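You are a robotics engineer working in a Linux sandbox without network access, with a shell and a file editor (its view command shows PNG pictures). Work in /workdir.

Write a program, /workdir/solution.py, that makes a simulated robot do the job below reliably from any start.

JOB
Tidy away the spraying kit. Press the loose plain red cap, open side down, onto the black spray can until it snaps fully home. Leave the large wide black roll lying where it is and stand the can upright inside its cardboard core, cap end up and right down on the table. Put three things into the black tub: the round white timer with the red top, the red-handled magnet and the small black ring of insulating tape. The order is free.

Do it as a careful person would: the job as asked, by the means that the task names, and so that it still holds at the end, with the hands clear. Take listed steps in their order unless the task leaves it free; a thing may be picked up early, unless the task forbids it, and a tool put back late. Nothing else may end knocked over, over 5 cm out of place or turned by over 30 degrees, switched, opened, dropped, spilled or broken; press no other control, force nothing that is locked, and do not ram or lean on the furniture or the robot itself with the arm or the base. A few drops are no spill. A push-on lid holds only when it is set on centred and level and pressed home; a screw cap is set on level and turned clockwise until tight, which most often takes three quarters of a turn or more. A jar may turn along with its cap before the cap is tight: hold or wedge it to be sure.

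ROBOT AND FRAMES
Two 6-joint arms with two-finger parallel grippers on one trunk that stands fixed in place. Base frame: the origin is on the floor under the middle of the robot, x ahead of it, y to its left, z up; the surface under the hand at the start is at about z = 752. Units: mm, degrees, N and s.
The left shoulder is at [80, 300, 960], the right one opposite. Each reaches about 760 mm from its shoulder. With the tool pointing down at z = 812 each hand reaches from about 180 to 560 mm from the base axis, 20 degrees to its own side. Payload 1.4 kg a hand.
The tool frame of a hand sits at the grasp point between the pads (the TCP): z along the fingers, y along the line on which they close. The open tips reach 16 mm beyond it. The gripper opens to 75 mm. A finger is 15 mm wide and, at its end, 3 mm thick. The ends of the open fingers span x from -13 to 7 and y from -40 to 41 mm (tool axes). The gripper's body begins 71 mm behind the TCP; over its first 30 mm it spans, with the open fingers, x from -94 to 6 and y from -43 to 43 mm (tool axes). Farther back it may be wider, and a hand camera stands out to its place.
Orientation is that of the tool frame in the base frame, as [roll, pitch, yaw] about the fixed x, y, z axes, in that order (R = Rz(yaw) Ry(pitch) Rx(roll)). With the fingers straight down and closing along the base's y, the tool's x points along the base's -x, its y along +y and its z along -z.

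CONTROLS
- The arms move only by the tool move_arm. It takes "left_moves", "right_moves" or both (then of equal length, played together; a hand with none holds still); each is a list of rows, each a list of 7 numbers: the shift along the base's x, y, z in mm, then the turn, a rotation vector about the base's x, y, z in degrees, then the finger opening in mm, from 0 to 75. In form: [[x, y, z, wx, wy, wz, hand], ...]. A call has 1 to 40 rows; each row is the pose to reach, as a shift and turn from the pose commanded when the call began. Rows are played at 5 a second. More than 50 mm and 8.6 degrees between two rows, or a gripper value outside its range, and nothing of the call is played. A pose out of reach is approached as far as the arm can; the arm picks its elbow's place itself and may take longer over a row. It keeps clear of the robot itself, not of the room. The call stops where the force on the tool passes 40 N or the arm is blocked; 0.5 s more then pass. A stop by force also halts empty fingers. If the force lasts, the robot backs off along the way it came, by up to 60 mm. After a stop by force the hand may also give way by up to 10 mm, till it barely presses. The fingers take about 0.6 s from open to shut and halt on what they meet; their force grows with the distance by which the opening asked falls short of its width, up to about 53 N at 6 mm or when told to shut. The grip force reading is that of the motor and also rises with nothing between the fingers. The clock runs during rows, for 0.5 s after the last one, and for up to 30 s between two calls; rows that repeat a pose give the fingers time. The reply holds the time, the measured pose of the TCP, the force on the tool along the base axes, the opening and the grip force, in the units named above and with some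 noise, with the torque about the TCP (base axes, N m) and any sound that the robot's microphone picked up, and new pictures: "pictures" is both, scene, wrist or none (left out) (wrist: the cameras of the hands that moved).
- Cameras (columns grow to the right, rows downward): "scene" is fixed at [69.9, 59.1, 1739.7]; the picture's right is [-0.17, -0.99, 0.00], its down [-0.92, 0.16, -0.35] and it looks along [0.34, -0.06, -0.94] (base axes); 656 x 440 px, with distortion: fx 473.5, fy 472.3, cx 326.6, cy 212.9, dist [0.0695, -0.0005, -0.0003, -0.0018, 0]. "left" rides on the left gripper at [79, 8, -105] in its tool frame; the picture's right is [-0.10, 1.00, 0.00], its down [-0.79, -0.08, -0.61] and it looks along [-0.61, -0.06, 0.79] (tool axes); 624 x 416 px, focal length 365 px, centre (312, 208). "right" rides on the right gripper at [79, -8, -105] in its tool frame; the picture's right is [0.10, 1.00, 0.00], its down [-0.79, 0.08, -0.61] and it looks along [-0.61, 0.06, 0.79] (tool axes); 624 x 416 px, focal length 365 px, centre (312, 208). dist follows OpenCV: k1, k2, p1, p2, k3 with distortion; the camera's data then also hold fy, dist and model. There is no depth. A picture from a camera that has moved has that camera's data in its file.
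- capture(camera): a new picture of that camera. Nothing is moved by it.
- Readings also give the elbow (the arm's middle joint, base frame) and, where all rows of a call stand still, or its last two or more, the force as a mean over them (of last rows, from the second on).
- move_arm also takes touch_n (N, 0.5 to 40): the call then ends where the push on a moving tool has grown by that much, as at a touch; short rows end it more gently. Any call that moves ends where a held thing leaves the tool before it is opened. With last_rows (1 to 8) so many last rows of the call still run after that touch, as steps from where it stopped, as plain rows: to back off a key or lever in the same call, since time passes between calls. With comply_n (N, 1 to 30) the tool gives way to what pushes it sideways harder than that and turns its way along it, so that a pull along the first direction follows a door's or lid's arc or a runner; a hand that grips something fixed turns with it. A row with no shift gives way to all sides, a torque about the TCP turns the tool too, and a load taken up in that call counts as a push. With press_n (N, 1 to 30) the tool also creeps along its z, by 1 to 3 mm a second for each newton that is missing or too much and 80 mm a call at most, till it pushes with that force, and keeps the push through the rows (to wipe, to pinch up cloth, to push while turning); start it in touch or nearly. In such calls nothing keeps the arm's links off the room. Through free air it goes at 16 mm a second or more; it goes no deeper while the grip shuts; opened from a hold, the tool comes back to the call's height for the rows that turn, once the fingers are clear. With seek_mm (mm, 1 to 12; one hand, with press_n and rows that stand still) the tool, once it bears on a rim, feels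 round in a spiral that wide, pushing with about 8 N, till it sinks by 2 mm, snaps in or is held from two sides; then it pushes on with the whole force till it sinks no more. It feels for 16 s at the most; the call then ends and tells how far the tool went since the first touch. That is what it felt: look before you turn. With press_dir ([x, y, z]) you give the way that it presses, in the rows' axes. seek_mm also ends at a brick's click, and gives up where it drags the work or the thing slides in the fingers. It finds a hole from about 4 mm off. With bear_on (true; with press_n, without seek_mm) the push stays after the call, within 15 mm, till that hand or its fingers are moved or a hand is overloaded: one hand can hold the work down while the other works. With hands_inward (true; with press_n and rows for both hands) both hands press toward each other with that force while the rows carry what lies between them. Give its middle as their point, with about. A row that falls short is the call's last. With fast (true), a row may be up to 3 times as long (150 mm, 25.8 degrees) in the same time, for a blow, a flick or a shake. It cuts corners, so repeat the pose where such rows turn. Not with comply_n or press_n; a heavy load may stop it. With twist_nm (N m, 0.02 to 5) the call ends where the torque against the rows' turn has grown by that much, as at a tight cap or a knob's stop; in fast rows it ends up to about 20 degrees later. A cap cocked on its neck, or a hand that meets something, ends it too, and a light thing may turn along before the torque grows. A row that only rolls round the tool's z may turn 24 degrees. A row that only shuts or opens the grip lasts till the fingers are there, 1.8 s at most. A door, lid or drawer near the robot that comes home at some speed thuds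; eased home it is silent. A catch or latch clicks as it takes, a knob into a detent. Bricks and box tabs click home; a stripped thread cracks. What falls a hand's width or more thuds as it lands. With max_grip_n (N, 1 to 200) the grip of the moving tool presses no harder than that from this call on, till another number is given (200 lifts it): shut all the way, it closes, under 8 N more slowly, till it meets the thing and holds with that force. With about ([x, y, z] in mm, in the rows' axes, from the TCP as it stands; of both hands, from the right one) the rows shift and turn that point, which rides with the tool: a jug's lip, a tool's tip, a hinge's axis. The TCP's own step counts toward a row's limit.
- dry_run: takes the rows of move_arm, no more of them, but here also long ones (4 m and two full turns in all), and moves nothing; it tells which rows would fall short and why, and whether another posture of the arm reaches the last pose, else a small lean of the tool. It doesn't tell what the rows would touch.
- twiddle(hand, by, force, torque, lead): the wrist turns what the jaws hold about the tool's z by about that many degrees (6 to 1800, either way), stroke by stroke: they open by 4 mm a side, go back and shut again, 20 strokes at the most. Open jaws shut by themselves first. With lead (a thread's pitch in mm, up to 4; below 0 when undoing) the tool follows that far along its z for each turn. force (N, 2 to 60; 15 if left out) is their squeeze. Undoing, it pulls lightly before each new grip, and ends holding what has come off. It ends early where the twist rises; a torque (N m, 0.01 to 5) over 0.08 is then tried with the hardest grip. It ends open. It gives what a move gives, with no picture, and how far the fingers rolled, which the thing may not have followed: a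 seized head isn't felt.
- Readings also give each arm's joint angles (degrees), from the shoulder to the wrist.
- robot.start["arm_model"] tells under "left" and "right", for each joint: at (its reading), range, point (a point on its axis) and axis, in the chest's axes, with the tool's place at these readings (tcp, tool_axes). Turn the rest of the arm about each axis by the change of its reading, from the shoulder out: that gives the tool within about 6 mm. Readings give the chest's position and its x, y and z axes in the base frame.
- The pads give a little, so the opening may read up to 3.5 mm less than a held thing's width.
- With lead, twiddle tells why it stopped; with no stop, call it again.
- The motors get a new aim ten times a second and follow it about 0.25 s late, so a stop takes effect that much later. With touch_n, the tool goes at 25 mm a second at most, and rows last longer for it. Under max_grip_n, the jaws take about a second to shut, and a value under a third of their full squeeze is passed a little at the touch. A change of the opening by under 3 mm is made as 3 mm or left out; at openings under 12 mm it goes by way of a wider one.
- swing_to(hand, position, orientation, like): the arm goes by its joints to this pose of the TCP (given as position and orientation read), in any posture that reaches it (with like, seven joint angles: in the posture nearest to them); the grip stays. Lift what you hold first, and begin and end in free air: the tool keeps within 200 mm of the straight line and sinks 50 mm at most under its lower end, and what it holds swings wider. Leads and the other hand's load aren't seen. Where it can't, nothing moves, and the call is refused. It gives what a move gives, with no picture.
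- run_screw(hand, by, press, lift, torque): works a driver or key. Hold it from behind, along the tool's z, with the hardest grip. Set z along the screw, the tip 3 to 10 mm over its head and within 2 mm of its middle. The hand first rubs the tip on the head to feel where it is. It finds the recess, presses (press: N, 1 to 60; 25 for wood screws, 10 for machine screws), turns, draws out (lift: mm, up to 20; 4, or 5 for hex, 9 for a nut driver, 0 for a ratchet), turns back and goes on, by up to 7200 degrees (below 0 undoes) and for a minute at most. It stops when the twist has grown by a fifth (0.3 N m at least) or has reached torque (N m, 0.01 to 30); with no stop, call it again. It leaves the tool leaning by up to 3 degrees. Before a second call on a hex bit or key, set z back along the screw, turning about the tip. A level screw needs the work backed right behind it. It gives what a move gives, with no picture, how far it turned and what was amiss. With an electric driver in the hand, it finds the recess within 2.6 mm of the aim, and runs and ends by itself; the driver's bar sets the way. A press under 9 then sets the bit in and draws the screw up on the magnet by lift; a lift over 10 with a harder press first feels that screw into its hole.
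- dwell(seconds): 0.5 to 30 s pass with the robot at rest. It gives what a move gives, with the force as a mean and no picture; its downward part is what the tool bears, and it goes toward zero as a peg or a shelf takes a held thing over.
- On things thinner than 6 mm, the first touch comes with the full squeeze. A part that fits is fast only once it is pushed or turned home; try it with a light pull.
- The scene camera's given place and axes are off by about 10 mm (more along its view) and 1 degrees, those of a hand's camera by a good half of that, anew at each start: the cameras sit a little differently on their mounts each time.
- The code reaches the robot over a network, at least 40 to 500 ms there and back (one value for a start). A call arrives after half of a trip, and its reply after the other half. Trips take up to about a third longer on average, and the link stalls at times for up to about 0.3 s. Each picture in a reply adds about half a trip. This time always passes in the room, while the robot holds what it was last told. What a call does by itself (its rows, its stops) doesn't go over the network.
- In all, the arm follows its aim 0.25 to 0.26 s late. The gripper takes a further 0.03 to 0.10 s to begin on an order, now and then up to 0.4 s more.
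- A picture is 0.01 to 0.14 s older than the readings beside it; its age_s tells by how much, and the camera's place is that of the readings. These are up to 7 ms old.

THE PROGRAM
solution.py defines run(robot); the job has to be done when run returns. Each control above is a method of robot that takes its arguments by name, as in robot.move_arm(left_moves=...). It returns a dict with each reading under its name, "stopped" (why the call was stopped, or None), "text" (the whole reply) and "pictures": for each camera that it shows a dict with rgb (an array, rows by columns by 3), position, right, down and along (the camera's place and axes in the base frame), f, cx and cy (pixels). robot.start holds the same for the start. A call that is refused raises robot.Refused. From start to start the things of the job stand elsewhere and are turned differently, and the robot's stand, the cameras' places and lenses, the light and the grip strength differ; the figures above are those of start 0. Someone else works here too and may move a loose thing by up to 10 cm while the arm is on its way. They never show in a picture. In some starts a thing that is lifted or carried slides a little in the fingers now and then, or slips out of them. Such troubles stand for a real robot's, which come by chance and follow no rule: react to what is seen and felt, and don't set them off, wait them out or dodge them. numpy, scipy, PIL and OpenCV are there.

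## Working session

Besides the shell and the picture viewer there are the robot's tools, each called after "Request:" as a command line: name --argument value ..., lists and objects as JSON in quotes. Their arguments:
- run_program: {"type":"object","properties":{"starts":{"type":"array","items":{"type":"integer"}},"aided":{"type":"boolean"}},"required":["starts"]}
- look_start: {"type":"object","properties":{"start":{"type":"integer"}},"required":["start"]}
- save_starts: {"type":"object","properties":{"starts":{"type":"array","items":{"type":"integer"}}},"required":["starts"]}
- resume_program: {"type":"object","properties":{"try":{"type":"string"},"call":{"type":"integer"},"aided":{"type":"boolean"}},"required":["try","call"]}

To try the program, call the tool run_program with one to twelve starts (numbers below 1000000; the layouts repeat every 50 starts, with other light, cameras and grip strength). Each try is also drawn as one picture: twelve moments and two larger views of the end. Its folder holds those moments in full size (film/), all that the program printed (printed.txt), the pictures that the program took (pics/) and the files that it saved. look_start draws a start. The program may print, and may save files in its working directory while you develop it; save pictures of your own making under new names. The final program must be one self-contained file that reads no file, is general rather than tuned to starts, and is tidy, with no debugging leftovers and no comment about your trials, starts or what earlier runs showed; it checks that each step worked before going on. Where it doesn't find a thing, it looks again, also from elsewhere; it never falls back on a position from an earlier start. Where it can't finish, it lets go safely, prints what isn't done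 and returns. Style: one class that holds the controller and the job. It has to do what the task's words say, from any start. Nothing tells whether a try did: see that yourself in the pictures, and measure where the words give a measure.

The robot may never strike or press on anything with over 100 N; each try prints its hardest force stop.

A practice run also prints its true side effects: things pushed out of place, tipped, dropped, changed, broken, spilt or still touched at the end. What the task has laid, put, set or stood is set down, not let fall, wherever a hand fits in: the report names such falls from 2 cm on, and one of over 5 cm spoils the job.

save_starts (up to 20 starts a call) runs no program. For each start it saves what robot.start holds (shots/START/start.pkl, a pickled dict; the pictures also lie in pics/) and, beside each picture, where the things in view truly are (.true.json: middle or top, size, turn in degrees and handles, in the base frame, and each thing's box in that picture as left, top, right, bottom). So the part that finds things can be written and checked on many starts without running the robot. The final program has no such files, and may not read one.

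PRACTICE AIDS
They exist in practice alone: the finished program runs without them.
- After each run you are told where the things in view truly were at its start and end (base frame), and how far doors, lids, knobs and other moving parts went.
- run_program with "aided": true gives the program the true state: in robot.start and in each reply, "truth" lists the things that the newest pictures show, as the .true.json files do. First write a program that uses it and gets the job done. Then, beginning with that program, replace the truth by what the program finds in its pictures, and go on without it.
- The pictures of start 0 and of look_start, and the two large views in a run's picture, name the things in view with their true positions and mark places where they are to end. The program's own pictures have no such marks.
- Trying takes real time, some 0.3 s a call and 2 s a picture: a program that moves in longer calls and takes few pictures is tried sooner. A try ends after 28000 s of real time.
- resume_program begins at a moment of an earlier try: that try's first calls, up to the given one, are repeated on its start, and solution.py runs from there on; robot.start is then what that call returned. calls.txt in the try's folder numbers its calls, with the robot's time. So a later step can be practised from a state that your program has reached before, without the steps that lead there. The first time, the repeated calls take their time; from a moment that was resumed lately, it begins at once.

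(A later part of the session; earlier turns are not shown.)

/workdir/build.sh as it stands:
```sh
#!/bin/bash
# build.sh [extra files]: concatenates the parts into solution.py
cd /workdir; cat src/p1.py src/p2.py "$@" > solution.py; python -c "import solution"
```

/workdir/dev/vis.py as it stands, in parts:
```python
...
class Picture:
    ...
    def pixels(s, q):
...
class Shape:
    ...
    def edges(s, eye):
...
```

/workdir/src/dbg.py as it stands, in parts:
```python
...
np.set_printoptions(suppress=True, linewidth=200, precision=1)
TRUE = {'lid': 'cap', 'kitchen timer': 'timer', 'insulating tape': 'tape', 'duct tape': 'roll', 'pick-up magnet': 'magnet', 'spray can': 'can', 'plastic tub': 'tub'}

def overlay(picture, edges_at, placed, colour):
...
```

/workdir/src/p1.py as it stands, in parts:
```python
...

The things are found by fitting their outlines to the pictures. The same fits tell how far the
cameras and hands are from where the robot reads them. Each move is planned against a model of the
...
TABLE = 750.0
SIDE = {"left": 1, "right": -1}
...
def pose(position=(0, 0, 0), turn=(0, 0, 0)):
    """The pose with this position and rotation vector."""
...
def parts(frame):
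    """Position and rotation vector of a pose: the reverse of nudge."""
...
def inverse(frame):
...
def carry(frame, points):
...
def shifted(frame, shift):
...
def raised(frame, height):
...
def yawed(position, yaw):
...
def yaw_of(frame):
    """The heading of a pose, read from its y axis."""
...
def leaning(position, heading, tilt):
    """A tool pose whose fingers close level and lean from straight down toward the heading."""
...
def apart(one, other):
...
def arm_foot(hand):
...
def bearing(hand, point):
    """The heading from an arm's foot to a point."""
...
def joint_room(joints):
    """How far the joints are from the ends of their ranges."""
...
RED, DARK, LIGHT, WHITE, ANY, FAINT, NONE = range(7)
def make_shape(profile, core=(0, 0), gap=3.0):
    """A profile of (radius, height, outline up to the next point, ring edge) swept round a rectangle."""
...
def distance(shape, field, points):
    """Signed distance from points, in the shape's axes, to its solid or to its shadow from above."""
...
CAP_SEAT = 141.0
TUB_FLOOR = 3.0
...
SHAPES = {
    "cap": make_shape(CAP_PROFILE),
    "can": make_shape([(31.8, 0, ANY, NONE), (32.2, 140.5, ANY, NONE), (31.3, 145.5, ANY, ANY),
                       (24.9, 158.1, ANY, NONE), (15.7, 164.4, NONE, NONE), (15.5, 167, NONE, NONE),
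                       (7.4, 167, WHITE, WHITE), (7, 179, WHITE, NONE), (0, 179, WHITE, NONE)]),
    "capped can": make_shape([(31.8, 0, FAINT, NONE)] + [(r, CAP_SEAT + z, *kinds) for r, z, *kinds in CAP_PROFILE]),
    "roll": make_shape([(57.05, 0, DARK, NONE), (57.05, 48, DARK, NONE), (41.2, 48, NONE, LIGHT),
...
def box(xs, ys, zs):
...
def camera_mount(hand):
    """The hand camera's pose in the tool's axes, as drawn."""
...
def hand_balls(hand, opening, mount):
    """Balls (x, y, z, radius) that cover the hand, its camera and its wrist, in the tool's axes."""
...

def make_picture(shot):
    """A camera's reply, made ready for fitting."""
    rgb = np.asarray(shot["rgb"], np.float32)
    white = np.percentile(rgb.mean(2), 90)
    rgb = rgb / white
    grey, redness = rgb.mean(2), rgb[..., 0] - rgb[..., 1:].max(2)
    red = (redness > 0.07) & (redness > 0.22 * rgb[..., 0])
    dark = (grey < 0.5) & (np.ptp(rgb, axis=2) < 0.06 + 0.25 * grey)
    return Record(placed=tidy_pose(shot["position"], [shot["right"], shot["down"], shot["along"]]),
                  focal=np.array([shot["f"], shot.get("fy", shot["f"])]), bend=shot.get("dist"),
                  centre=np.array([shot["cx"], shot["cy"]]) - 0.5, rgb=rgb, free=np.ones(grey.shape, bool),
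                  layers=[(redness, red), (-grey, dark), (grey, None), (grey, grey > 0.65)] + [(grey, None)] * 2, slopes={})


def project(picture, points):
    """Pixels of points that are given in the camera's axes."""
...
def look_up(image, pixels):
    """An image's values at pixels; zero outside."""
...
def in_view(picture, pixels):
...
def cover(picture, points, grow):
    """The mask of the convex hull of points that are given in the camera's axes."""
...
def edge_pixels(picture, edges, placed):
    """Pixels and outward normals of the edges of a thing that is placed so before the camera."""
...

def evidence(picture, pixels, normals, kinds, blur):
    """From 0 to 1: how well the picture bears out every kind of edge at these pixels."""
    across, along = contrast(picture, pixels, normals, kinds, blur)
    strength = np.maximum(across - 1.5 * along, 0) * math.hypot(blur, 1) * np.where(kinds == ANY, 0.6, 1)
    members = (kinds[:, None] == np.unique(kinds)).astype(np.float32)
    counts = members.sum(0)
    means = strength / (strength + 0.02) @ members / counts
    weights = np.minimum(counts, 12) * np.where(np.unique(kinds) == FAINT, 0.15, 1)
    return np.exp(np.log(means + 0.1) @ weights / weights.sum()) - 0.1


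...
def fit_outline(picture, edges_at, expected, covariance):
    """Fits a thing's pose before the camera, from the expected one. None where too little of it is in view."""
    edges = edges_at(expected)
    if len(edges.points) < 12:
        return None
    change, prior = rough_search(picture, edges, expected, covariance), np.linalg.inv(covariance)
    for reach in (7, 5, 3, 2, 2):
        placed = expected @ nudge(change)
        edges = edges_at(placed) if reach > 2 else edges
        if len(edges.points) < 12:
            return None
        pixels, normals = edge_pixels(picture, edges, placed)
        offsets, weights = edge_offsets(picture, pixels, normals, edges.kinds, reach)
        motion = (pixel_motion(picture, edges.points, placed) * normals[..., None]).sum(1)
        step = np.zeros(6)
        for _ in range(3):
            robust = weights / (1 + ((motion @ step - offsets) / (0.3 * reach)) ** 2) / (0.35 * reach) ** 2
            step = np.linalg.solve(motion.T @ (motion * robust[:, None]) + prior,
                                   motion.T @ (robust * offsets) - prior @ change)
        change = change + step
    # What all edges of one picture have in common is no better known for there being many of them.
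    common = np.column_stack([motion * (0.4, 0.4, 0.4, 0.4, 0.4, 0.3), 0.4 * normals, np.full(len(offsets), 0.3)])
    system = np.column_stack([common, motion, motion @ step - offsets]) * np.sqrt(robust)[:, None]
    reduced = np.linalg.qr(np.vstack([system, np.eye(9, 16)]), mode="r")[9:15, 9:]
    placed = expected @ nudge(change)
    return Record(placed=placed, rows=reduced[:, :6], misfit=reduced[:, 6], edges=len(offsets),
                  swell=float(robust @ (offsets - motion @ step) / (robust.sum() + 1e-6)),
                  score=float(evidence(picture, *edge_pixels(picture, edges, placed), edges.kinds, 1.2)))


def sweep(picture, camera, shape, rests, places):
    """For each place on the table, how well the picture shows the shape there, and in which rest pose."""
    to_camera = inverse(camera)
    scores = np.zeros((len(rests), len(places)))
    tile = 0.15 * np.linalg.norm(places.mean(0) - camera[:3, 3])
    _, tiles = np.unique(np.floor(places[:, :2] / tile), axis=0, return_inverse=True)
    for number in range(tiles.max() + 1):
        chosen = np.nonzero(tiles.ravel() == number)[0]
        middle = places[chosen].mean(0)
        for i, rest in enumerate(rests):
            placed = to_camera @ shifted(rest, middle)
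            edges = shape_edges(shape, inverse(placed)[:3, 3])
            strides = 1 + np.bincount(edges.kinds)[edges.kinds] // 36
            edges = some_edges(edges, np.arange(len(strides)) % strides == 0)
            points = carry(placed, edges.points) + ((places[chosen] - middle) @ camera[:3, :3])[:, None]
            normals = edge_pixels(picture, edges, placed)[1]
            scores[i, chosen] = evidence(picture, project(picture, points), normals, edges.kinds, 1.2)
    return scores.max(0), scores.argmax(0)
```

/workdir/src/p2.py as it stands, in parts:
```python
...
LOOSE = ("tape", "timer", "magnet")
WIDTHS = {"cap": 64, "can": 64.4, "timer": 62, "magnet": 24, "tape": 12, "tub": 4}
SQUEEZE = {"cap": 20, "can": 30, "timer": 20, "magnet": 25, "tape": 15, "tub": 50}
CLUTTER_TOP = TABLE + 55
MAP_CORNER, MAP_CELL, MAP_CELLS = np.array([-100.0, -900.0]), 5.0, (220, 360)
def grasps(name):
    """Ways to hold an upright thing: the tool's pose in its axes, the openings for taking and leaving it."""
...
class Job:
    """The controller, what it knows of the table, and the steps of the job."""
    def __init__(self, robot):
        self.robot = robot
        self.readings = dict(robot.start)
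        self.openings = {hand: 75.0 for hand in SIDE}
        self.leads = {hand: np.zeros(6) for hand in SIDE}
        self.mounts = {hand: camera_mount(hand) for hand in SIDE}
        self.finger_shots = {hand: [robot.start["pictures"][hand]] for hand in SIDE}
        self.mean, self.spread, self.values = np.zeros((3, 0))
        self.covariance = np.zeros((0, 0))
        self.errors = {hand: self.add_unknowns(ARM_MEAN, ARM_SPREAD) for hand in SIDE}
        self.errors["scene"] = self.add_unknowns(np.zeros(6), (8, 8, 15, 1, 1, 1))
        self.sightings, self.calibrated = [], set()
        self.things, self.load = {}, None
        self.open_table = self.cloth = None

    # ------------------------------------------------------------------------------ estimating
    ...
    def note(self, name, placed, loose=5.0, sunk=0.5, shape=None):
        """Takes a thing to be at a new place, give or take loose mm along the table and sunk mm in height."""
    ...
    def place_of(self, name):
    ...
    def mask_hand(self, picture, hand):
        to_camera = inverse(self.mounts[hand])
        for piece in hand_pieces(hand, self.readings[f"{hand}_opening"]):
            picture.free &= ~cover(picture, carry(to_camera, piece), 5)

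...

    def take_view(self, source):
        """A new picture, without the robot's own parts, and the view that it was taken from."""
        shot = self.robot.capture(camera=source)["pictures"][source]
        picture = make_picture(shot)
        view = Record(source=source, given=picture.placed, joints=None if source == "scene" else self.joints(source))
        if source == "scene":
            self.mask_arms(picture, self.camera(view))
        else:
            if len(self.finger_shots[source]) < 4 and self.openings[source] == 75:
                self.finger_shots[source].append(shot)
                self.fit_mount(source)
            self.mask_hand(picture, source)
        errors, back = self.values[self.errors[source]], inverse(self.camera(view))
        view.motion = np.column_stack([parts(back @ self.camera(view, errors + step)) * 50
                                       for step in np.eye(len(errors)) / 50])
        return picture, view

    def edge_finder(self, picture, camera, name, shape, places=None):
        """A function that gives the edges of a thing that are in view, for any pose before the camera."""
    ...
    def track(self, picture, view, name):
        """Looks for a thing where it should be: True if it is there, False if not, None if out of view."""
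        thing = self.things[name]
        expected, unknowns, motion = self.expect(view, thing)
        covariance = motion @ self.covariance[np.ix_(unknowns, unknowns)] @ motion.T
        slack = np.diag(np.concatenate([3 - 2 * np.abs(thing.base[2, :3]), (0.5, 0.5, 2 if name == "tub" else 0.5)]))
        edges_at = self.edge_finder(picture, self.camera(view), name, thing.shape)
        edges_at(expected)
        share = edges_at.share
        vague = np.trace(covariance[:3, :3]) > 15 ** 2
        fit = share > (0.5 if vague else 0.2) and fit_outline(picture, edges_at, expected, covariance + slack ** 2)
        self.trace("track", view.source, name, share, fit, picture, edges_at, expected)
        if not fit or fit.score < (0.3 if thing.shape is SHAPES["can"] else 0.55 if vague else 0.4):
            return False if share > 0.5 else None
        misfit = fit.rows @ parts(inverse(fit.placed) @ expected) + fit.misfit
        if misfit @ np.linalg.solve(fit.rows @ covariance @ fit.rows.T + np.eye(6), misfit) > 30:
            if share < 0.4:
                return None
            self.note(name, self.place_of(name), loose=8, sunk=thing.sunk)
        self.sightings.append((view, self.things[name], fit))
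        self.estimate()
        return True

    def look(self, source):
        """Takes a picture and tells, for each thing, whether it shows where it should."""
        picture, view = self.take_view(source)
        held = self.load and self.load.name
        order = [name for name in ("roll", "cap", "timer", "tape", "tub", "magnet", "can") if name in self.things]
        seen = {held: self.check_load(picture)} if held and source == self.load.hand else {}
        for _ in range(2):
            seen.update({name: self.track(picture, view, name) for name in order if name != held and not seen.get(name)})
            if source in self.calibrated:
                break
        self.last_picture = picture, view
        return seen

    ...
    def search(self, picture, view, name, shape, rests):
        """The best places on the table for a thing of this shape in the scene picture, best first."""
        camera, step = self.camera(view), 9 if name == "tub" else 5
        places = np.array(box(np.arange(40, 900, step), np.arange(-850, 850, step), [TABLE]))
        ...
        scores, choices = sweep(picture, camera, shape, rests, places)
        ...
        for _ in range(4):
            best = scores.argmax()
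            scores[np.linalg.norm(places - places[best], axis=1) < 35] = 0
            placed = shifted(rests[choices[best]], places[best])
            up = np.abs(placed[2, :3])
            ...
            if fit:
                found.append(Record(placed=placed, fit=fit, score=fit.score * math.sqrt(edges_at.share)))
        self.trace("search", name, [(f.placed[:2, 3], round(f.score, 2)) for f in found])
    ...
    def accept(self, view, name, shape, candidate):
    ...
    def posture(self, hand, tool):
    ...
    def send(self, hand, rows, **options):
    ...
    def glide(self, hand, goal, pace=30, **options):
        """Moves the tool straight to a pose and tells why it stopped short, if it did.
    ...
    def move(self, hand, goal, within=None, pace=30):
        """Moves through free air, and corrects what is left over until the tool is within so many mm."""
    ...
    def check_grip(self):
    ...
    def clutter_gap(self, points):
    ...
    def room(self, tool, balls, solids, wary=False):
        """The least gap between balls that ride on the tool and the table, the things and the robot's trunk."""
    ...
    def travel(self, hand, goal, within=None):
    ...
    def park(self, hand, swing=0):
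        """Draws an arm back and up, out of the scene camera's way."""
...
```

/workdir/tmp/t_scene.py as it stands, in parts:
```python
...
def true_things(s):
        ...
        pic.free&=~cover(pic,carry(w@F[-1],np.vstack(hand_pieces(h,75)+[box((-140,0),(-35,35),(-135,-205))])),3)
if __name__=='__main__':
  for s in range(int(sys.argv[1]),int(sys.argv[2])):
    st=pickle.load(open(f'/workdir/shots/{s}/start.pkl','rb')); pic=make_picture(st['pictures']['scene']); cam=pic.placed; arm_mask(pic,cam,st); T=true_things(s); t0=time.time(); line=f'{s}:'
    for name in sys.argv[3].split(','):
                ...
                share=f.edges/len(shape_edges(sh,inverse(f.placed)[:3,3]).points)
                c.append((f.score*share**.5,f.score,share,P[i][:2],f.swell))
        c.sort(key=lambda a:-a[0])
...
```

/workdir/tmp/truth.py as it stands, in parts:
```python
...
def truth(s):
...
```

View /workdir/tmp/m1.png

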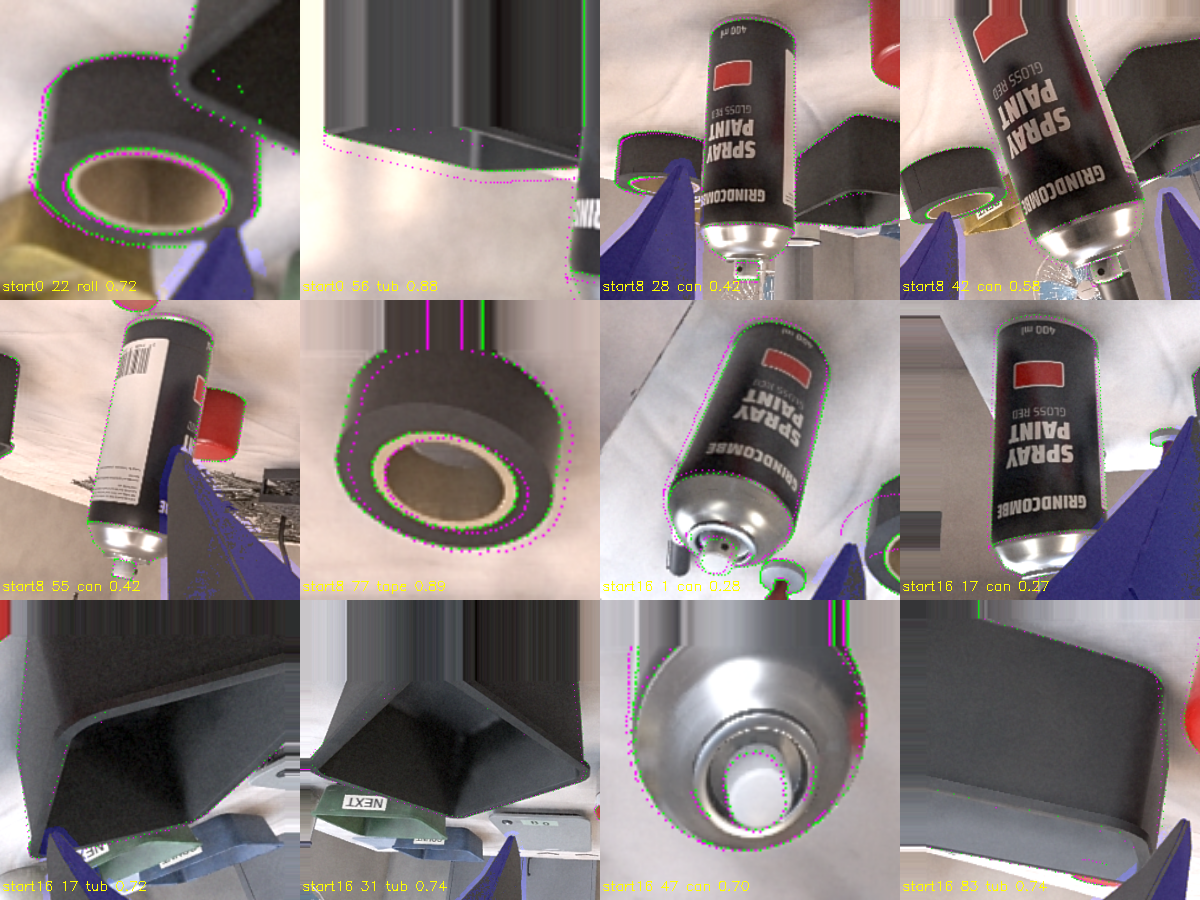

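```bash
cd /workdir; python - <<'EOF'
s=open('src/p1.py').read()
s=s.replace('''def evidence(picture, pixels, normals, kinds, blur):
    """From 0 to 1: how well the picture bears out every kind of edge at these pixels."""''','''def evidence(picture, pixels, normals, kinds, blur, lenience=2.0):
    """From 0 to 1: how well the picture bears out these edges. With little lenience, every kind has to show."""''')
s=s.replace("return np.exp(np.log(means + 0.1) @ weights / weights.sum()) - 0.1","return np.exp(np.log(means + lenience) @ weights / weights.sum()) - lenience")
s=s.replace("normals, edges.kinds, 1.2)\n    return scores.max(0)","normals, edges.kinds, 1.2, 0.1)\n    return scores.max(0)")
s=s.replace('''    common = np.column_stack([motion * (0.4, 0.4, 0.4, 0.4, 0.4, 0.3), 0.4 * normals, np.full(len(offsets), 0.3)])
    system = np.column_stack([common, motion, motion @ step - offsets]) * np.sqrt(robust)[:, None]
''','''    scale = picture.focal[0] / np.linalg.norm(placed[:3, 3])
    common = np.column_stack([motion * (0.4, 0.4, 0.4, 0.7, 0.7, 0.4), 0.8 * normals,
                              np.full(len(offsets), math.hypot(0.3, 0.3 * scale))])
    trust = robust * min(1, 40 / len(offsets)) / (1 + (0.4 * scale) ** 2)
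    system = np.column_stack([common, motion, motion @ step - offsets]) * np.sqrt(trust)[:, None]
''')
s=s.replace('''    return Record(placed=placed, rows''','''    outline = *edge_pixels(picture, edges, placed), edges.kinds
    return Record(placed=placed, rows''')
s=s.replace('''score=float(evidence(picture, *edge_pixels(picture, edges, placed), edges.kinds, 1.2)))''','''score=float(evidence(picture, *outline, 1.2)), strict=float(evidence(picture, *outline, 1.2, 0.1)))''')
open('src/p1.py','w').write(s)
s=open('src/p2.py').read()
s=s.replace("score=fit.score * math.sqrt","score=fit.strict * math.sqrt")
open('src/p2.py','w').write(s)
s=open('tmp/t_scene.py').read()
s=s.replace("f.score*share","f.strict*share")
open('tmp/t_scene.py','w').write(s)
EOF
./build.sh src/dbg.py; export OPENBLAS_NUM_THREADS=1; python tmp/t_est.py 003_start0 004_start3 004_start8 004_start16 | grep -v "^  [lr]" | cut -c1-250 & N=can,magnet,tape; python tmp/t_scene.py 0 40 $N | sed 's/ [0-9]*s$//; s/can //; s/magnet //; s/tape //' | paste -sd' ' ; wait
```

```text
0: 42/34 0/34cap 85/40 1: 67/25 60(0.9)/36tim 87/36can 2: 76/37 79/39 86/48can 3: 68/27tap 62/37 87/35can 4: 64/34 0/35tim 84/35 5: 53/34tap 57/40 86/42can 6: 50/35 47(0.4)/38 84/38can 7: 65/34 74/41 87/31 8: 71/31 74/34cap 87/37can 9: 53/35 60(0.6)/41 82/38can 10: 67/38 73/36tim 80/37can 11: 61/28 73/35tim 46(0.3)/34can 12: 44/30 61/33tim 80/44tim 13: 60/32 0/38tim 84/38 14: 54/38 0/37tim 70(0.7)/41can 15: 70/29 75(0.9)/36 89/39can 16: 64/35 0/35cap 73/39can 17: 50/32 51(0.6)/33tim 82/40can 18: 36/31 0/33 85/47 19: 44/30 70/34tim 85/33can 20: 26/30 66/32cap 86/48can 21: 78/41 72/40tim 86/36can 22: 53/36 69/35 85/41can 23: 58/33 78/33tim 85/34can 24: 72/29 75/53 85/46can 25: 56/33 65/32cap 85/33can 26: 69/43 71/34cap 86/37can 27: 74/26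 78/34tim 74/44can 28: 46/36 44/41 83/39can 29: 67/32 0/35 88/44can 30: 76/29tim 75/46 88/45can 31: 60/38tap 64/34cap 80/36can 32: 65/28 0/33tim 87/46 33: 58/33 76/34tim 86/42can 34: 40/24 58/32tim 85/43 35: 63/39 0/35cap 86/44can 36: 59/38 67/34cap 85/42can 37: 63/40tim 0/32tim 86/41can 38: 43/29 74/37 87/36can 39: 59/33 67/35tim 87/40can
003_start0 {'roll': True, 'cap': True, 'timer': True, 'tape': True, 'tub': True, 'magnet': None, 'can': True}
 time 9 pics {'left': 16, 'right': 8} miss []
 tool change [7.1 4.6 2.7 1.8 1.1 0.8 0.2 0.5 0.7 0.6 0.3 0.5 0.2 0.3 0.2 0.2 4.3 2.  2.8 1.7 2.9 1.4 0.5 1.9]
 err {'can': 0.9, 'tape': 1.4, 'tub': 0.4, 'magnet': 0.9, 'timer': 0.3, 'roll': 0.8, 'cap': 0.9} weights [0.53, 0.69, 0.87]
004_start3 {'roll': True, 'cap': True, 'timer': True, 'tape': True, 'tub': True, 'magnet': True, 'can': True}
 time 22 pics {'left': 19, 'right': 19} miss [(25, 'l', 'magnet'), (28, 'l', 'magnet'), (34, 'l', 'magnet'), (37, 'l', 'magnet'), (39, 'l', 'magnet'), (42, 'l', 'magnet'), (69, 'r', 'can', 'new')]
 tool change [11.4  1.3  1.4  0.5  0.2  0.1  3.8  1.   2.1  1.2  0.8  0.6  0.3  0.1  0.9  0.8  0.4  0.7  0.8  3.8  0.9  0.9  0.3  0.1  0.1  3.1  0.5  0.4  1.6  0.5  1.3  0.2  0.6  0.6  0.2  0.6  0.3  0.7]
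 err {'can': 14.7, 'tape': 13.6, 'tub': 3.1, 'magnet': 51.4, 'timer': 6.9, 'roll': 12.0, 'cap': 11.5} weights [0.55, 0.72, 0.87]
004_start8 {'roll': True, 'cap': True, 'timer': True, 'tape': True, 'tub': True, 'magnet': True, 'can': True}
 time 18 pics {'left': 19, 'right': 19} miss [(55, 'r', 'can', 'new')]
 tool change [4.8 1.6 1.5 0.6 0.1 0.1 1.7 1.2 1.8 1.  1.4 0.7 1.  3.6 0.6 2.1 0.7 0.8 1.1 9.  3.6 1.7 0.3 0.2 0.2 4.2 0.5 0.3 0.7 0.2 0.2 0.3 0.3 1.2 0.5 0.4 0.3 0.2]
 err {'can': 4.7, 'tape': 1.6, 'tub': 0.9, 'magnet': 1.6, 'timer': 0.3, 'roll': 1.5, 'cap': 0.5} weights [0.49, 0.75, 0.9]
004_start16 {'roll': True, 'cap': True, 'timer': True, 'tape': True, 'tub': True, 'magnet': True, 'can': True}
 time 18 pics {'left': 19, 'right': 19} miss [(17, 'l', 'can', 'new')]
 tool change [7.2 2.  1.9 0.8 0.7 0.4 1.4 1.1 0.  2.1 2.6 0.6 0.4 0.8 0.6 0.9 0.4 0.4 1.4 5.8 1.9 1.6 0.4 0.2 0.1 3.9 0.3 0.5 2.1 1.4 0.4 0.2 0.4 0.8 0.4 0.5 0.2 0.3]
 err {'can': 0.4, 'tape': 0.7, 'tub': 0.6, 'magnet': 0.9, 'timer': 0.9, 'cap': 0.5, 'roll': 0.5} weights [0.46, 0.72, 0.91]
roll 92 [ 0. 46. 68. 78. 85. 89.]
cap 95 [ 0. 79. 81. 82. 84. 89.]
timer 98 [ 0. 80. 86. 87. 88. 89.]
tape 69 [62. 72. 77. 84. 88. 91.]
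tub 128 [57. 61. 63. 68. 74. 83.]
magnet 46 [ 0.  0.  0.  3. 70. 82.]
can 82 [37. 41. 43. 47. 54. 69.]
```

```bash
cd /workdir; python - <<'EOF'
s=open('src/p1.py').read()
s=s.replace('''make_shape([(31.8, 0, ANY, NONE), (32.2, 140.5, ANY, NONE),''','''make_shape([(31.8, 0, ANY, NONE), (32.2, 10, NONE, NONE), (32.2, 128, ANY, NONE), (32.2, 140.5, ANY, NONE),''')
s=s.replace('''def make_picture(shot):
    """A camera's reply, made ready for fitting."""
    rgb = np.asarray(shot["rgb"], np.float32)
''','''def make_picture(shot, shrink=1):
    """A camera's reply, made ready for fitting."""
    rgb = cv2.resize(np.asarray(shot["rgb"], np.float32), None, fx=1 / shrink, fy=1 / shrink, interpolation=cv2.INTER_AREA)
''')
s=s.replace('''shot.get("fy", shot["f"])]), bend''','''shot.get("fy", shot["f"])]) / shrink, bend''').replace('''shot["cy"]]) - 0.5''','''shot["cy"]]) / shrink - 0.5''')
open('src/p1.py','w').write(s)
s=open('src/p2.py').read()
s=s.replace("def take_view(self, source):","def take_view(self, source, shrink=1):").replace("        picture = make_picture(shot)\n","        picture = make_picture(shot, shrink)\n")
s=s.replace('''            best = scores.argmax()
            scores[''','''            best = scores.argmax()
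            rough = scores[best]
            scores[''').replace("score=fit.strict * math.sqrt(edges_at.share)))","score=(rough + fit.strict * math.sqrt(edges_at.share)) / 2))")
s=s.replace("if not fit or fit.score < (0.3 if thing.shape is SHAPES[\"can\"] else 0.55 if vague else 0.4):","if not fit or fit.score < 0.35 or vague and fit.strict < 0.4:")
s=s.replace("""        self.last_picture = picture, view
""","""        self.newest[source] = picture, view
""").replace("        self.open_table = self.cloth = None\n","        self.newest = {}\n        self.open_table = self.spare_spots = None\n")
open('src/p2.py','w').write(s)
EOF
cat > src/p3.py <<'EOF'

    def reach(self, hand, grasp, position, opening, lift, solids, memo):
        """The best heading for a grasp of a thing at this position, with a score; None if there is none."""
        key = (hand, grasp.tool.tobytes(), position.tobytes(), opening)
        if key not in memo:
            if (hand, opening) not in memo:
                memo[hand, opening] = hand_balls(hand, opening, self.mounts[hand])
            best = None
            for swing in sorted(range(-96, 97, 12), key=abs):
                if best and best.score >= AMPLE - 0.05 * abs(swing) - best.strain:
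                    break
                heading = bearing(hand, position) + swing
                tool = yawed(position, heading) @ grasp.tool
                ease = joint_room(self.posture(hand, tool))
                ease = ease > 5 and min(ease, joint_room(self.posture(hand, raised(tool, lift))))
                gap = ease > 5 and self.room(tool, memo[hand, opening], solids)
                if gap >= 3:
                    strain = 0.2 * max(0, 25 - ease)
                    score = min(gap, AMPLE) - 0.05 * abs(swing) - strain
                    if not best or score > best.score:
                        best = Record(heading=heading, score=score, gap=gap, strain=strain * (swing == 0))
            memo[key] = best
        return memo[key]

    def plan_move(self, name, source, spots, solids, memo):
        """The best hand, grasp and headings for carrying a thing from source to one of the spots."""
        best = None
        for grasp, hand in itertools.product(grasps(name), SIDE):
            if best and best.score >= AMPLE - grasp.cost - spots[0].cost:
                break
            take = self.reach(hand, grasp, source, grasp.take, 40, solids, memo)
            for spot in spots if take else ():
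                if best and best.score >= take.score - grasp.cost - spot.cost:
                    break
                leave = self.reach(hand, grasp, spot.position, grasp.leave, spot.lift, solids, memo)
                score = leave and min(take.score, leave.score) - grasp.cost - spot.cost
                if leave and (not best or score > best.score):
                    best = Record(name=name, hand=hand, grasp=grasp, source=source, take=take, spot=spot,
                                  leave=leave, score=score)
        return best

    def spot_on(self, host, offset, lift, cost=0.0):
        """A place to put a thing, tied to the thing that is to carry it."""
        offset = np.array(offset, float)
        return Record(host=host, offset=offset, lift=lift, cost=cost,
                      position=carry(self.place_of(host), offset) if host else offset)

    def goal_spots(self, name):
        """Where a thing is to end, best first."""
        if name == "cap":
            return [self.spot_on("can", (0, 0, CAP_SEAT), 50)]
        if name == "can":
            return [self.spot_on("roll", (0, 0, 0), 62)]
        to_tub = inverse(self.place_of("tub"))
        inside = {other: carry(to_tub, self.place_of(other)[:3, 3]) for other in LOOSE
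                  if other != name and self.in_tub(other)}
        radius, spots = SHAPES[name].radius, []
        if name != "tape" and "tape" in inside:
            top = inside["tape"] + (0, 0, SHAPES["tape"].height)
            offsets = [(top + (x, y, 0), math.hypot(x, y) / 3 + 6 * (name == "magnet"))
                       for x, y, _ in box((-6, 0, 6), (-6, 0, 6), (0,))]
        else:
            offsets = []
        # The floor holds two of the things with ease, so the timer goes onto the flat ring.
        for x, y, z in box(range(-48, 49, 8), range(-16, 17, 8), (TUB_FLOOR,)):
            if inside or abs(x) >= (40 if name == "magnet" else 24):
                offsets.append((np.array([x, y, z]), 6 * (name == "timer")))
        for offset, cost in offsets:
            gaps = [73 - abs(offset[0]) - radius, 46 - abs(offset[1]) - radius]
            gaps += [math.dist(offset[:2], place[:2]) - radius - SHAPES[other].radius for other, place in inside.items()
                     if place[2] + SHAPES[other].height > offset[2] + 5]
            if min(gaps) > 1:
                spots.append(self.spot_on("tub", offset, 98 - offset[2], cost + max(0, 11 - min(gaps))))
        return sorted(spots, key=lambda spot: spot.cost)

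    def table_spots(self, name, solids):
        """Free places on the cloth for putting a thing down meanwhile, the roomiest first."""
        places = self.spare_spots
        gaps = self.clutter_gap(places)
        for shape, to_shape in solids:
            gaps = np.minimum(gaps, distance(shape, shape.shadow, carry(to_shape, places)))
        gaps, spots = gaps - SHAPES[name].radius, []
        for i in np.argsort(-gaps):
            if gaps[i] > 12 and all(math.dist(places[i], spot.position) > 45 for spot in spots):
                spots.append(self.spot_on(None, places[i], 30, 0.1 * max(0, 45 - gaps[i])))
        return spots

    def plan(self, name):
        """The next move for a thing: to its goal, or to a place on the table from where that goes better."""
        solids, memo, goals = self.solids([name]), {}, self.goal_spots(name)
        if not goals:
            return None
        source = self.place_of(name)[:3, 3]
        best = self.plan_move(name, source, goals, solids, memo)
        if self.relays[name] < 3 and not (best and best.score > AMPLE - 6):
            for spot in self.table_spots(name, solids):
                first = self.plan_move(name, source, [spot], solids, memo)
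                second = first and self.plan_move(name, spot.position, goals, solids, memo)
                if second:
                    detour = math.dist(source, spot.position) + math.dist(spot.position, second.spot.position)
                    first.score = min(first.score + 2, second.score) - 2 - 0.003 * detour - 3 * self.relays[name]
                    best = first if not best or first.score > best.score else best
        return best

    def viewpoint(self, hand, name, near):
        """A pose close to near from which the hand's camera sees most of a thing."""
        picture = self.newest[hand][0]
        picture = Record(**{**vars(picture), "free": np.ones_like(picture.free)})
        self.mask_hand(picture, hand)
        balls, solids, best = self.balls(hand), self.solids(), (0, None)
        places = {other: self.place_of(other) for other in self.things}
        turn = yawed((0, 0, 0), yaw_of(near))
        offsets = box((0, -40, -80, -130, -190), (0, -60, 60) if self.load else (0,), (0, 30, 60, 110))
        for offset in sorted(offsets, key=np.linalg.norm):
            tool, cost = shifted(near, carry(turn, np.array(offset))), np.linalg.norm(offset) / 700
            if best[0] < 1 - cost and joint_room(self.posture(hand, tool)) > 4 and self.room(tool, balls, solids, True) > 22:
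                if self.load:
                    places[self.load.name] = tool @ self.load.grip
                camera = tool @ self.mounts[hand]
                edges_at = self.edge_finder(picture, camera, name, self.things[name].shape, places)
                edges_at(inverse(camera) @ places[name])
                best = max(best, (edges_at.share - cost, tool), key=lambda entry: entry[0])
        return best[1]

    # ------------------------------------------------------------------------------- surveying

    def missing(self):
        return [name for name in ("tub", "roll", "cap", "timer", "tape", "can", "magnet")
                if name not in self.things and not (name == "cap" and self.capped)]

    def find_missing(self, picture, view, least):
        """Searches a picture for the things whose place isn't known."""
        for name in self.missing():
            shape = SHAPES["capped can" if name == "can" and self.capped else name]
            rests = [yawed((0, 0, 0), yaw) for yaw in range(0, 180, 12)] if name == "tub" else [pose()]
            found = self.search(picture, view, name, shape, rests)
            if name == "cap" and "timer" not in self.things:
                found = self.sort_red_discs(picture, view, found)
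            if found and found[0].score > least * SURE[name]:
                self.accept(view, name, shape, found[0])

    def sort_red_discs(self, picture, view, found):
        """Of the cap and the timer's top, the cap is the wider one and is red down to the table."""
        discs = [disc for disc in self.search(picture, view, "timer", SHAPES["timer"], [pose()]) if disc.score > 0.5]
        pairs = [(cap, disc) for cap in found for disc in discs if apart(cap.placed, disc.placed) < 30]
        if len(discs) < 2:
            return []
        pairs.sort(key=lambda pair: pair[1].score - pair[0].score - 2 * pair[1].fit.swell)
        return [cap for cap, _ in pairs]

    def map_clutter(self, picture, view):
        """Marks what else is on the table, and the bare cloth between the things of the job."""
        to_camera = inverse(self.camera(view))
        known = ~picture.free
        for name, thing in self.things.items():
            known |= cover(picture, carry(to_camera @ self.place_of(name), thing.shape.skin), picture.focal[0] / 70)
        grey = cv2.GaussianBlur(picture.rgb.mean(2), (0, 0), 1)
        slope = np.hypot(cv2.Sobel(grey, -1, 1, 0), cv2.Sobel(grey, -1, 0, 1)) / 8
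        rough = ((slope > 0.045 * (grey + 0.3)) | (grey < 0.3)) & ~known
        cells = np.array(box(*map(range, MAP_CELLS), (0,))) * MAP_CELL + (*MAP_CORNER, TABLE)
        pixels = project(picture, carry(to_camera, cells)).reshape(*MAP_CELLS, 2)
        clutter = look_up(rough.astype(np.float32), pixels) > 0.4
        self.open_table = cv2.distanceTransform((~clutter).astype(np.uint8), cv2.DIST_L2, 5) * MAP_CELL
        hull = cv2.convexHull(np.array([self.place_of(name)[:2, 3] for name in self.things], np.float32))
        cells = cells.reshape(*MAP_CELLS, 3)[::3, ::3][in_view(picture, pixels)[::3, ::3]]
        self.spare_spots = cells[[cv2.pointPolygonTest(hull, tuple(cell[:2]), True) > -25 for cell in cells]]
        self.trace("map", clutter)

    def survey(self):
        """Draws the arms back and brings the places of all things up to date."""
        for swings, least in (((0, 0), 1), ((40, 0), 1), ((0, 40), 1), ((0, -45), 1), ((0, 0), 0.75)):
            for hand, swing in zip(SIDE, swings):
                self.park(hand, swing)
            for name, seen in self.look("scene").items():
                if seen is False and not self.in_tub(name):
                    del self.things[name]
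            self.find_missing(*self.newest["scene"], least)
            if not self.missing():
                break
        if self.open_table is None and len(self.things) > 2:
            self.map_clutter(*self.newest["scene"])
        for hand in SIDE:
            self.park(hand)

    def calibrate(self, hand, targets):
        """Looks at the things from a few high poses, which tells how the arm's readings are off."""
        centre = np.mean(targets, axis=0)
        for target, swing, tilt, span in ((centre, 0, 0, 330), (targets[0], 25, 15, 340), (targets[-1], -25, 5, 300)):
            aims = [leaning(target, bearing(hand, target) + swing, lean) for lean in range(tilt, 40, 5)]
            tools = [shifted(aim, carry(yawed((0, 0, 0), yaw_of(aim)), np.array([-back, 0, TABLE + 270 - target[2]])))
                     for back in range(span - 230, 450, 40) for aim in aims]
            tool = next((tool for tool in tools if joint_room(self.posture(hand, tool)) > 8 and tool[0, 3] > 180), None)
            if tool is not None:
                self.travel(hand, tool)
                self.look(hand)
        if sum(view.source == hand for view, _, _ in self.sightings) < 3:
            raise RuntimeError(f"the {hand} camera shows too little")
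        self.calibrated.add(hand)

    # -------------------------------------------------------------------------------- handling

    def confirm(self, hand, name, needed=False):
        """Looks at a thing from where the hand is, and makes sure that it is still there."""
        self.note(name, self.place_of(name), loose=3, sunk=self.things[name].sunk)
        seen = self.look(hand)
        if seen[name] is False or needed and not seen[name]:
            raise RuntimeError(f"the {name} is no longer where it was")

    def inspect(self, hand, name, near):
        tool = self.viewpoint(hand, name, near)
        if tool is None:
            raise RuntimeError(f"the {hand} hand has no view of the {name}")
        self.travel(hand, tool)
        self.confirm(hand, name, needed=True)

    def lower(self, hand, goal, touch=12):
        """Goes down to a pose, stopping at what it meets, and tells how far above it the tool ends."""
        for _ in range(4):
            before = self.tool(hand)[2, 3]
            stopped = self.glide(hand, goal, pace=10, touch_n=touch)
            self.check_grip()
            if not stopped or before - self.tool(hand)[2, 3] < 2:
                break
        return self.tool(hand)[2, 3] - goal[2, 3]

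    def take(self, plan):
        """Grips a thing and lifts it."""
        hand, name = plan.hand, plan.name

        def goal():
            return yawed(self.place_of(name)[:3, 3], plan.take.heading) @ plan.grasp.tool

        lift = self.things[name].shape.height - plan.grasp.tool[2, 3] + 40
        self.inspect(hand, name, raised(goal(), lift))
        self.set_fingers(hand, plan.grasp.take)
        self.travel(hand, raised(goal(), lift), within=2)
        self.confirm(hand, name)
        self.move(hand, raised(goal(), lift), within=2)
        if self.lower(hand, goal()) > 8:
            raise RuntimeError(f"the {hand} hand met something on its way down to the {name}")
        self.confirm(hand, name)
        self.move(hand, goal(), within=1.5, pace=10)
        self.set_fingers(hand, 0, SQUEEZE[name])
        width = self.readings[f"{hand}_opening"]
        if not WIDTHS[name] - 7 < width < WIDTHS[name] + 5:
            raise RuntimeError(f"the fingers closed to {width:.0f} mm on the {name}")
        grip = inverse(self.tool(hand)) @ yawed(self.place_of(name)[:3, 3], plan.take.heading)
        grip[1, 3] = inverse(plan.grasp.tool)[1, 3]
        self.load = Record(hand=hand, name=name, grip=grip, width=width, source=self.place_of(name))
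        self.move(hand, raised(self.tool(hand), 25), pace=12)

    def deliver(self, plan):
        """Carries the held thing to its spot and leaves it there."""
        hand, name, spot = plan.hand, plan.name, plan.spot

        def goal():
            position = carry(self.place_of(spot.host), spot.offset) if spot.host else spot.position
            return yawed(position, plan.leave.heading) @ inverse(self.load.grip)

        if spot.host:
            self.inspect(hand, spot.host, raised(goal(), spot.lift))
        self.travel(hand, raised(goal(), spot.lift), within=2)
        if spot.host:
            self.confirm(hand, spot.host)
        else:
            self.look(hand)
        self.move(hand, raised(goal(), spot.lift), within=1.5, pace=10)
        if spot.host == "can":
            self.press_cap(hand, goal())
        elif self.lower(hand, raised(goal(), -1.5)) > 9:
            raise RuntimeError(f"the {name} met something on its way down")
        self.let_go(plan.grasp.leave, goal() @ self.load.grip, spot.lift)
        self.look(hand)

    def let_go(self, opening, meant, lift):
        """Opens the fingers and lifts them clear."""
        hand, name = self.load.hand, self.load.name
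        position = np.append(self.place_of(name)[:2, 3], meant[2, 3])
        self.load = None
        self.note(name, yawed(position, yaw_of(meant)), loose=3, sunk=0.5 if position[2] < TABLE + 1 else 3)
        self.set_fingers(hand, opening)
        clear = position[2] + self.things[name].shape.height + 30 - self.tool(hand)[2, 3]
        self.move(hand, raised(self.tool(hand), max(clear, lift)), pace=12)
        self.set_fingers(hand, 75)

    def press_cap(self, hand, goal):
        self.lower(hand, raised(goal, 12))
        self.move(hand, raised(goal, 12), within=1, pace=10)
        self.lower(hand, goal, touch=8)
        for force in (10, 20, 28):
            reply = self.send(hand, np.zeros((10, 6)), press_n=force, press_dir=[0, 0, -1])
            self.trace("glide", hand, goal, reply)
        self.capped = True

    # ------------------------------------------------------------------------------------- job

    def in_tub(self, name):
        if name not in LOOSE or name not in self.things or "tub" not in self.things:
            return False
        x, y, z = carry(inverse(self.place_of("tub")), self.place_of(name)[:3, 3])
        return abs(x) < 75 and abs(y) < 48 and z < 50

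    def is_done(self, name):
        if name == "cap":
            return self.capped
        if name == "can":
            return self.capped and {"can", "roll"} <= set(self.things) and apart(*map(self.place_of, ("can", "roll"))) < 12
        return self.in_tub(name)

    def carry_out(self, plan):
        self.trace("plan", plan)
        self.relays[plan.name] += plan.spot.host is None
        self.take(plan)
        self.deliver(plan)
        if plan.spot.host == "can":
            del self.things["cap"]
            self.note("can", self.place_of("can"), loose=3, shape=SHAPES["capped can"])

    def next_step(self):
        """Does one move of the job. False if there is none that can be done."""
        for name in ("cap", *LOOSE, "can"):
            needs = {"cap": "can", "can": "roll"}.get(name, "tub")
            if self.is_done(name) or not {name, needs} <= set(self.things) or name == "can" and not self.capped:
                continue
            plan = self.plan(name)
            if plan and plan.hand not in self.calibrated:
                self.calibrate(plan.hand, [plan.source, plan.spot.position])
                hand, plan = plan.hand, self.plan(name)
                if not plan or plan.hand != hand:
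                    return True
            if plan:
                self.carry_out(plan)
                return True
        return False

    def run(self):
        for _ in range(20):
            self.survey()
            if not self.next_step():
                break
        print("not done:", [name for name in ("cap", "can", *LOOSE) if not self.is_done(name)])


def run(robot):
    Job(robot).run()
EOF
python - <<'EOF'
s=open('/workdir/src/p2.py').read()
s=s.replace("CLUTTER_TOP =",'''SURE = {"tub": 0.5, "roll": 0.45, "cap": 0.55, "timer": 0.55, "tape": 0.55, "can": 0.42, "magnet": 0.45}
AMPLE = 15
CLUTTER_TOP =''')
s=s.replace("        self.newest = {}\n","        self.newest, self.relays, self.capped = {}, dict.fromkeys(WIDTHS, 0), False\n")
open('/workdir/src/p2.py','w').write(s)
EOF
sed -i 's#cat src/p1.py src/p2.py#cat src/p1.py src/p2.py src/p3.py#' build.sh
cat >> src/dbg.py <<'EOF'


class Debug(Job):
    def __init__(self, robot):
        self.log = open('log.txt', 'w'); self.count = 0; self.t0 = time.time(); self.line = []; self.last = None
        super().__init__(robot)

    def say(self, *a):
        print('%5.1f' % self.readings['clock'], *a, file=self.log, flush=True)

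    def trace(self, kind, *a):
        if kind in ('track', 'load'):
            source, name, share, fit, picture, edges_at, expected = a
            if share > 0.05:
                overlay(picture, edges_at, expected, (255, 0, 255))
                if fit: overlay(picture, edges_at, fit.placed, (0, 255, 0))
                self.line.append('%s %.1f/%.2f' % (name, share, fit.score if fit else 0) + (' d%s' % parts(inverse(self.load.grip) @ self.mounts[source] @ fit.placed) if kind == 'load' and fit else ''))
        elif kind == 'glide':
            hand, goal, reply = a; t = self.tool(hand)
            extra = [l for l in reply['text'].split('\n') if not l.startswith(('left', 'right', 'chest', 'move_arm clock')) or 'short' in l]
            self.say('  g', hand[0], goal[:3, 3].round(), 'miss', np.r_[t[:3, 3] - goal[:3, 3], parts(inverse(goal) @ t)[3:]], 'F', reply[hand + '_wrist_force'], 'o', reply[hand + '_opening'], reply['stopped'] or '', *extra)
        elif kind == 'plan':
            p = a[0]; self.say('PLAN', p.name, p.hand, 'tilt %.0f' % np.degrees(np.arccos(-p.grasp.tool[2, 2])), 'at', p.grasp.tool[:3, 3], 'from', p.source.round(), 'hd %.0f gap %.0f' % (p.take.heading, p.take.gap), '->', p.spot.host, p.spot.offset.round(), 'hd %.0f gap %.0f' % (p.leave.heading, p.leave.gap), 'score %.1f' % p.score)
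        elif kind == 'map':
            im = np.dstack([a[0] * 255, np.minimum(self.open_table * 3, 255), a[0] * 0]).astype(np.uint8)
            for c in self.spare_spots: im[tuple(((c[:2] - MAP_CORNER) / MAP_CELL).astype(int))] = (0, 0, 255)
            cv2.imwrite('map.png', im[::-1, ::-1])
        else:
            self.say(kind, *a)

    def look(self, source):
        self.line = []; before = dict(self.things); old = {n: self.place_of(n) for n in self.things}
        seen = super().look(source); self.count += 1; picture = self.newest[source][0]
        if hasattr(picture, 'drawn'): cv2.imwrite('v%02d_%s.jpg' % (self.count, source), picture.drawn, [cv2.IMWRITE_JPEG_QUALITY, 92])
        self.say('LOOK', self.count, source, '; '.join(self.line), 'MISSED' * (False in seen.values()), *[n for n, v in seen.items() if v is False], *['MOVED %s %s' % (n, (self.place_of(n) - old[n])[:3, 3]) for n in before if apart(old[n], self.place_of(n)) > 2 or self.things[n] is not before[n]])
        return seen

    def set_fingers(self, hand, opening, *a):
        super().set_fingers(hand, opening, *a)
        self.say('  fingers', hand[0], opening, '->', self.readings[hand + '_opening'], 'grip', self.readings[hand + '_grasp_force'])

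    def survey(self):
        super().survey()
        self.say('SURVEY', {n: self.place_of(n)[:3, 3].round().astype(int).tolist() for n in self.things}, 'real %.0f s' % (time.time() - self.t0))


def run(robot):
    Debug(robot).run()
EOF
./build.sh src/dbg.py
cat > tmp/t_plan.py <<'EOF'
import sys,pickle,time,os; sys.path.insert(0,'/workdir'); sys.path.insert(0,'/workdir/tmp'); os.chdir('/workdir/tmp')
from solution import *
from t_scene import true_things, truth
class Fake:
    def capture(s,camera): return {'pictures':{camera:s.start['pictures'][camera]}}
def load(s):
    r=Fake(); r.start=pickle.load(open(f'/workdir/shots/{s}/start.pkl','rb')); J=Debug(r); J.look('scene'); J.find_missing(*J.newest['scene'],1); T=true_things(s); notes=[]
    for n in J.missing():
        notes.append('no '+n)
        if n in T: J.note(n,yawed([*T[n],TABLE],truth(s)['plastic tub']['yaw']))
    for n in T:
        if math.dist(T[n],J.place_of(n)[:2,3])>45: notes.append('WRONG '+n)
    J.map_clutter(*J.newest['scene']); J.calibrated=set(SIDE)
    return J,notes
if __name__=='__main__':
  for s in eval(sys.argv[1]):
    t0=time.time(); J,out=load(s); os.replace('map.png',f'map{s}.png')
    for n in ('cap','tape','timer','magnet','can'):
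        if n not in J.things or n=='can' and 'roll' not in J.things: continue
        for k in range(3):
            p=J.plan(n)
            if not p: out.append(n+' NONE'); break
            out.append('%s %s%.0f%s %.0f'%(n[:3],p.hand[0],np.degrees(np.arccos(-p.grasp.tool[2,2])),'' if p.spot.host else '~',p.score)); J.relays[n]+=1
            J.note(n,pose(p.spot.position))
            if p.spot.host: break
        if n=='cap': del J.things['cap']; J.capped=True; J.note('can',J.place_of('can'),shape=SHAPES['capped can'])
    print(s,'tub %.0f'%min(math.dist(arm_foot(h)[:2],J.place_of('tub')[:2,3]) for h in SIDE),', '.join(out),'%.0fs'%(time.time()-t0),flush=True)
EOF
export OPENBLAS_NUM_THREADS=1; python - <<'EOF'
from solution import *
for n in ('cap','can','timer','magnet','tape'):
    sh=SHAPES['capped can' if n=='can' else n]; o=[]
    for g in sorted(grasps(n),key=lambda g:(round(g.tool[2,3]) if n!='tape' else g.tool[1,3],g.tool[2,2]))[::2]:
        b=hand_balls('left',g.take,camera_mount('left')); o.append(round(float((distance(sh,sh.shadow,carry(g.tool,b[:,:3]))-b[:,3]).min()),1))
    print(n,len(b),o)
EOF
(python tmp/t_plan.py "range(0,40,2)" > tmp/a.txt 2>&1 & python tmp/t_plan.py "range(1,40,2)" > tmp/b.txt 2>&1; wait); cat tmp/a.txt tmp/b.txt | sort -n
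```

```text
cap 282 [5.5, 5.5, 5.5, 5.5, 5.5, 5.5, 5.5]
can 282 [5.5, 5.5, 5.5, 5.5, 5.5, 5.5, 5.5, 5.5, 5.5, 5.5, 5.5, 5.5, 5.5, 5.5]
timer 282 [6.5, 6.5, 6.5, 6.5, 6.5, 6.5, 6.5, 6.5, 6.5, 6.5, 6.5, 6.5, 6.5, 6.5]
magnet 282 [11.5, 11.5, 11.5, 11.5, 11.5, 11.5, 11.5, 11.5, 11.5, 11.5, 11.5, 11.5, 11.5, 11.5]
tape 282 [2.0, 1.0, 2.0, -0.5, -2.0, -4.0, -3.5, 2.0, 1.0, 2.0, -0.5, -2.0, -4.0, -3.5]
0 tub 573 no magnet, cap r15 10, tap r35 3, tim l40 9, mag r30 9, can r25 15 26s
1 tub 770 cap r25 6, tape NONE, timer NONE, magnet NONE, can r55 13 27s
2 tub 626 cap r15 10, tap r40 3, tim l30~ 7, tim r45 10, mag r15~ 3, mag l45 6, can r45 14 40s
3 tub 657 cap r20 8, tape NONE, timer NONE, mag l60 4, can r20 15 29s
4 tub 758 no magnet, cap r25 6, tape NONE, timer NONE, magnet NONE, can r45 14 24s
5 tub 408 no tub, cap r15 10, tap r10 4, tim r25 10, mag r0~ 7, mag r25 10, can r20 15 21s
6 tub 740 no magnet, cap r30 5, tape NONE, timer NONE, magnet NONE, can r45 14 26s
7 tub 713 cap r30 5, tape NONE, timer NONE, mag r20~ -2, mag l55 1, can r45 14 31s
8 tub 620 cap r20 8, tap r40 4, tim r40 9, mag r40 5, can r20 15 25s
9 tub 647 cap l15 10, tap l50 -1, tim l50 7, mag r20~ 1, mag l45 5, can r65 12 34s
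10 tub 594 cap l25~ 7, cap r15 10, tap l35 4, tim l45 9, mag l40 4, can r65 11 26s
11 tub 657 no tape, cap l15 10, tape NONE, timer NONE, mag l40 9, can r20 15 19s
12 tub 601 cap r30 5, tap l35 5, tim l40 9, mag r15~ 4, mag l35 7, can r55 13 24s
13 tub 586 no magnet, cap r15 10, tap r40 4, tim l30~ 7, tim r40 10, mag r20~ 7, mag l30 10, can r30 14 21s
14 tub 639 no magnet, cap r15 9, tap l35 -3, tim l40 0, magnet NONE, can r20 15 23s
15 tub 603 cap r15 10, tap l40 4, tim l40 9, mag r30 10, can r35 14 19s
16 tub 557 no magnet, cap l20 8, tap l30 3, tim l45 7, mag r40 6, can r20 15 25s
17 tub 586 no magnet, WRONG tub, cap l15 8, tap l40 2, tim l50 5, mag r45 7, can r35 14 27s
18 tub 688 no magnet, cap r15 10, tape NONE, timer NONE, mag r55 -1, can r20 15 31s
19 tub 648 cap r25 7, tap l50 0, tim l50 7, mag l45 5, can r45 14 22s
20 tub 651 no can, cap r15 10, tap r50 -0, tim l30~ 5, tim r50 8, mag r45 5, can r45 14 27s
21 tub 641 cap l15~ 7, cap r15 10, tap l45 1, tim l50 8, mag l45 3, can r60 13 29s
22 tub 655 cap r20 7, tape NONE, timer NONE, mag r20~ 4, mag l45 8, can r65 12 29s
23 tub 707 cap l15 9, tape NONE, timer NONE, mag r30~ -9, mag l65 -6, can r35 14 31s
24 tub 589 no roll, cap r15 10, tap l35 4, tim l40 9, mag r30 9, can r20 15 22s
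25 tub 645 no roll, cap r15 10, tap l50 0, tim l50 5, mag r25~ 2, mag l45 6, can r20 15 36s
26 tub 699 cap r15 10, tape NONE, timer NONE, magnet NONE, can r35 14 31s
27 tub 614 cap l25 7, tap l40 0, tim l45 4, mag l45 7, can r40 14 26s
28 tub 396 no roll, no magnet, cap r15 10, tap r20 4, tim r20 10, mag r20 10, can r15 15 12s
29 tub 613 no magnet, cap r15 10, tap l40 4, tim l45 9, mag r20~ 2, mag l40 5, can r20 15 25s
30 tub 732 cap l15~ 6, cap r20 8, tape NONE, timer NONE, magnet NONE, can r60 13 27s
31 tub 630 cap l25 7, tape NONE, timer NONE, mag r35 7, can r45 14 28s
32 tub 723 no magnet, cap r15 10, tape NONE, timer NONE, magnet NONE, can r30 14 27s
33 tub 706 cap l25 6, tape NONE, timer NONE, mag r45~ -3, mag l55 0, can r50 13 38s
34 tub 728 no can, cap l20 8, tape NONE, timer NONE, magnet NONE, can r25 15 34s
35 tub 738 no magnet, cap r25 7, tape NONE, timer NONE, magnet NONE, can r20 15 36s
36 tub 705 cap r15 10, tape NONE, timer NONE, mag r65 -4, can r45 14 32s
37 tub 709 no magnet, cap l15 10, tape NONE, timer NONE, magnet NONE, can r30 14 34s
38 tub 473 cap l15 10, tap l15 5, tim l20 11, mag l25 10, can l25 15 13s
39 tub 680 cap r20 8, tape NONE, timer NONE, mag l50 -2, can r40 14 27s
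```

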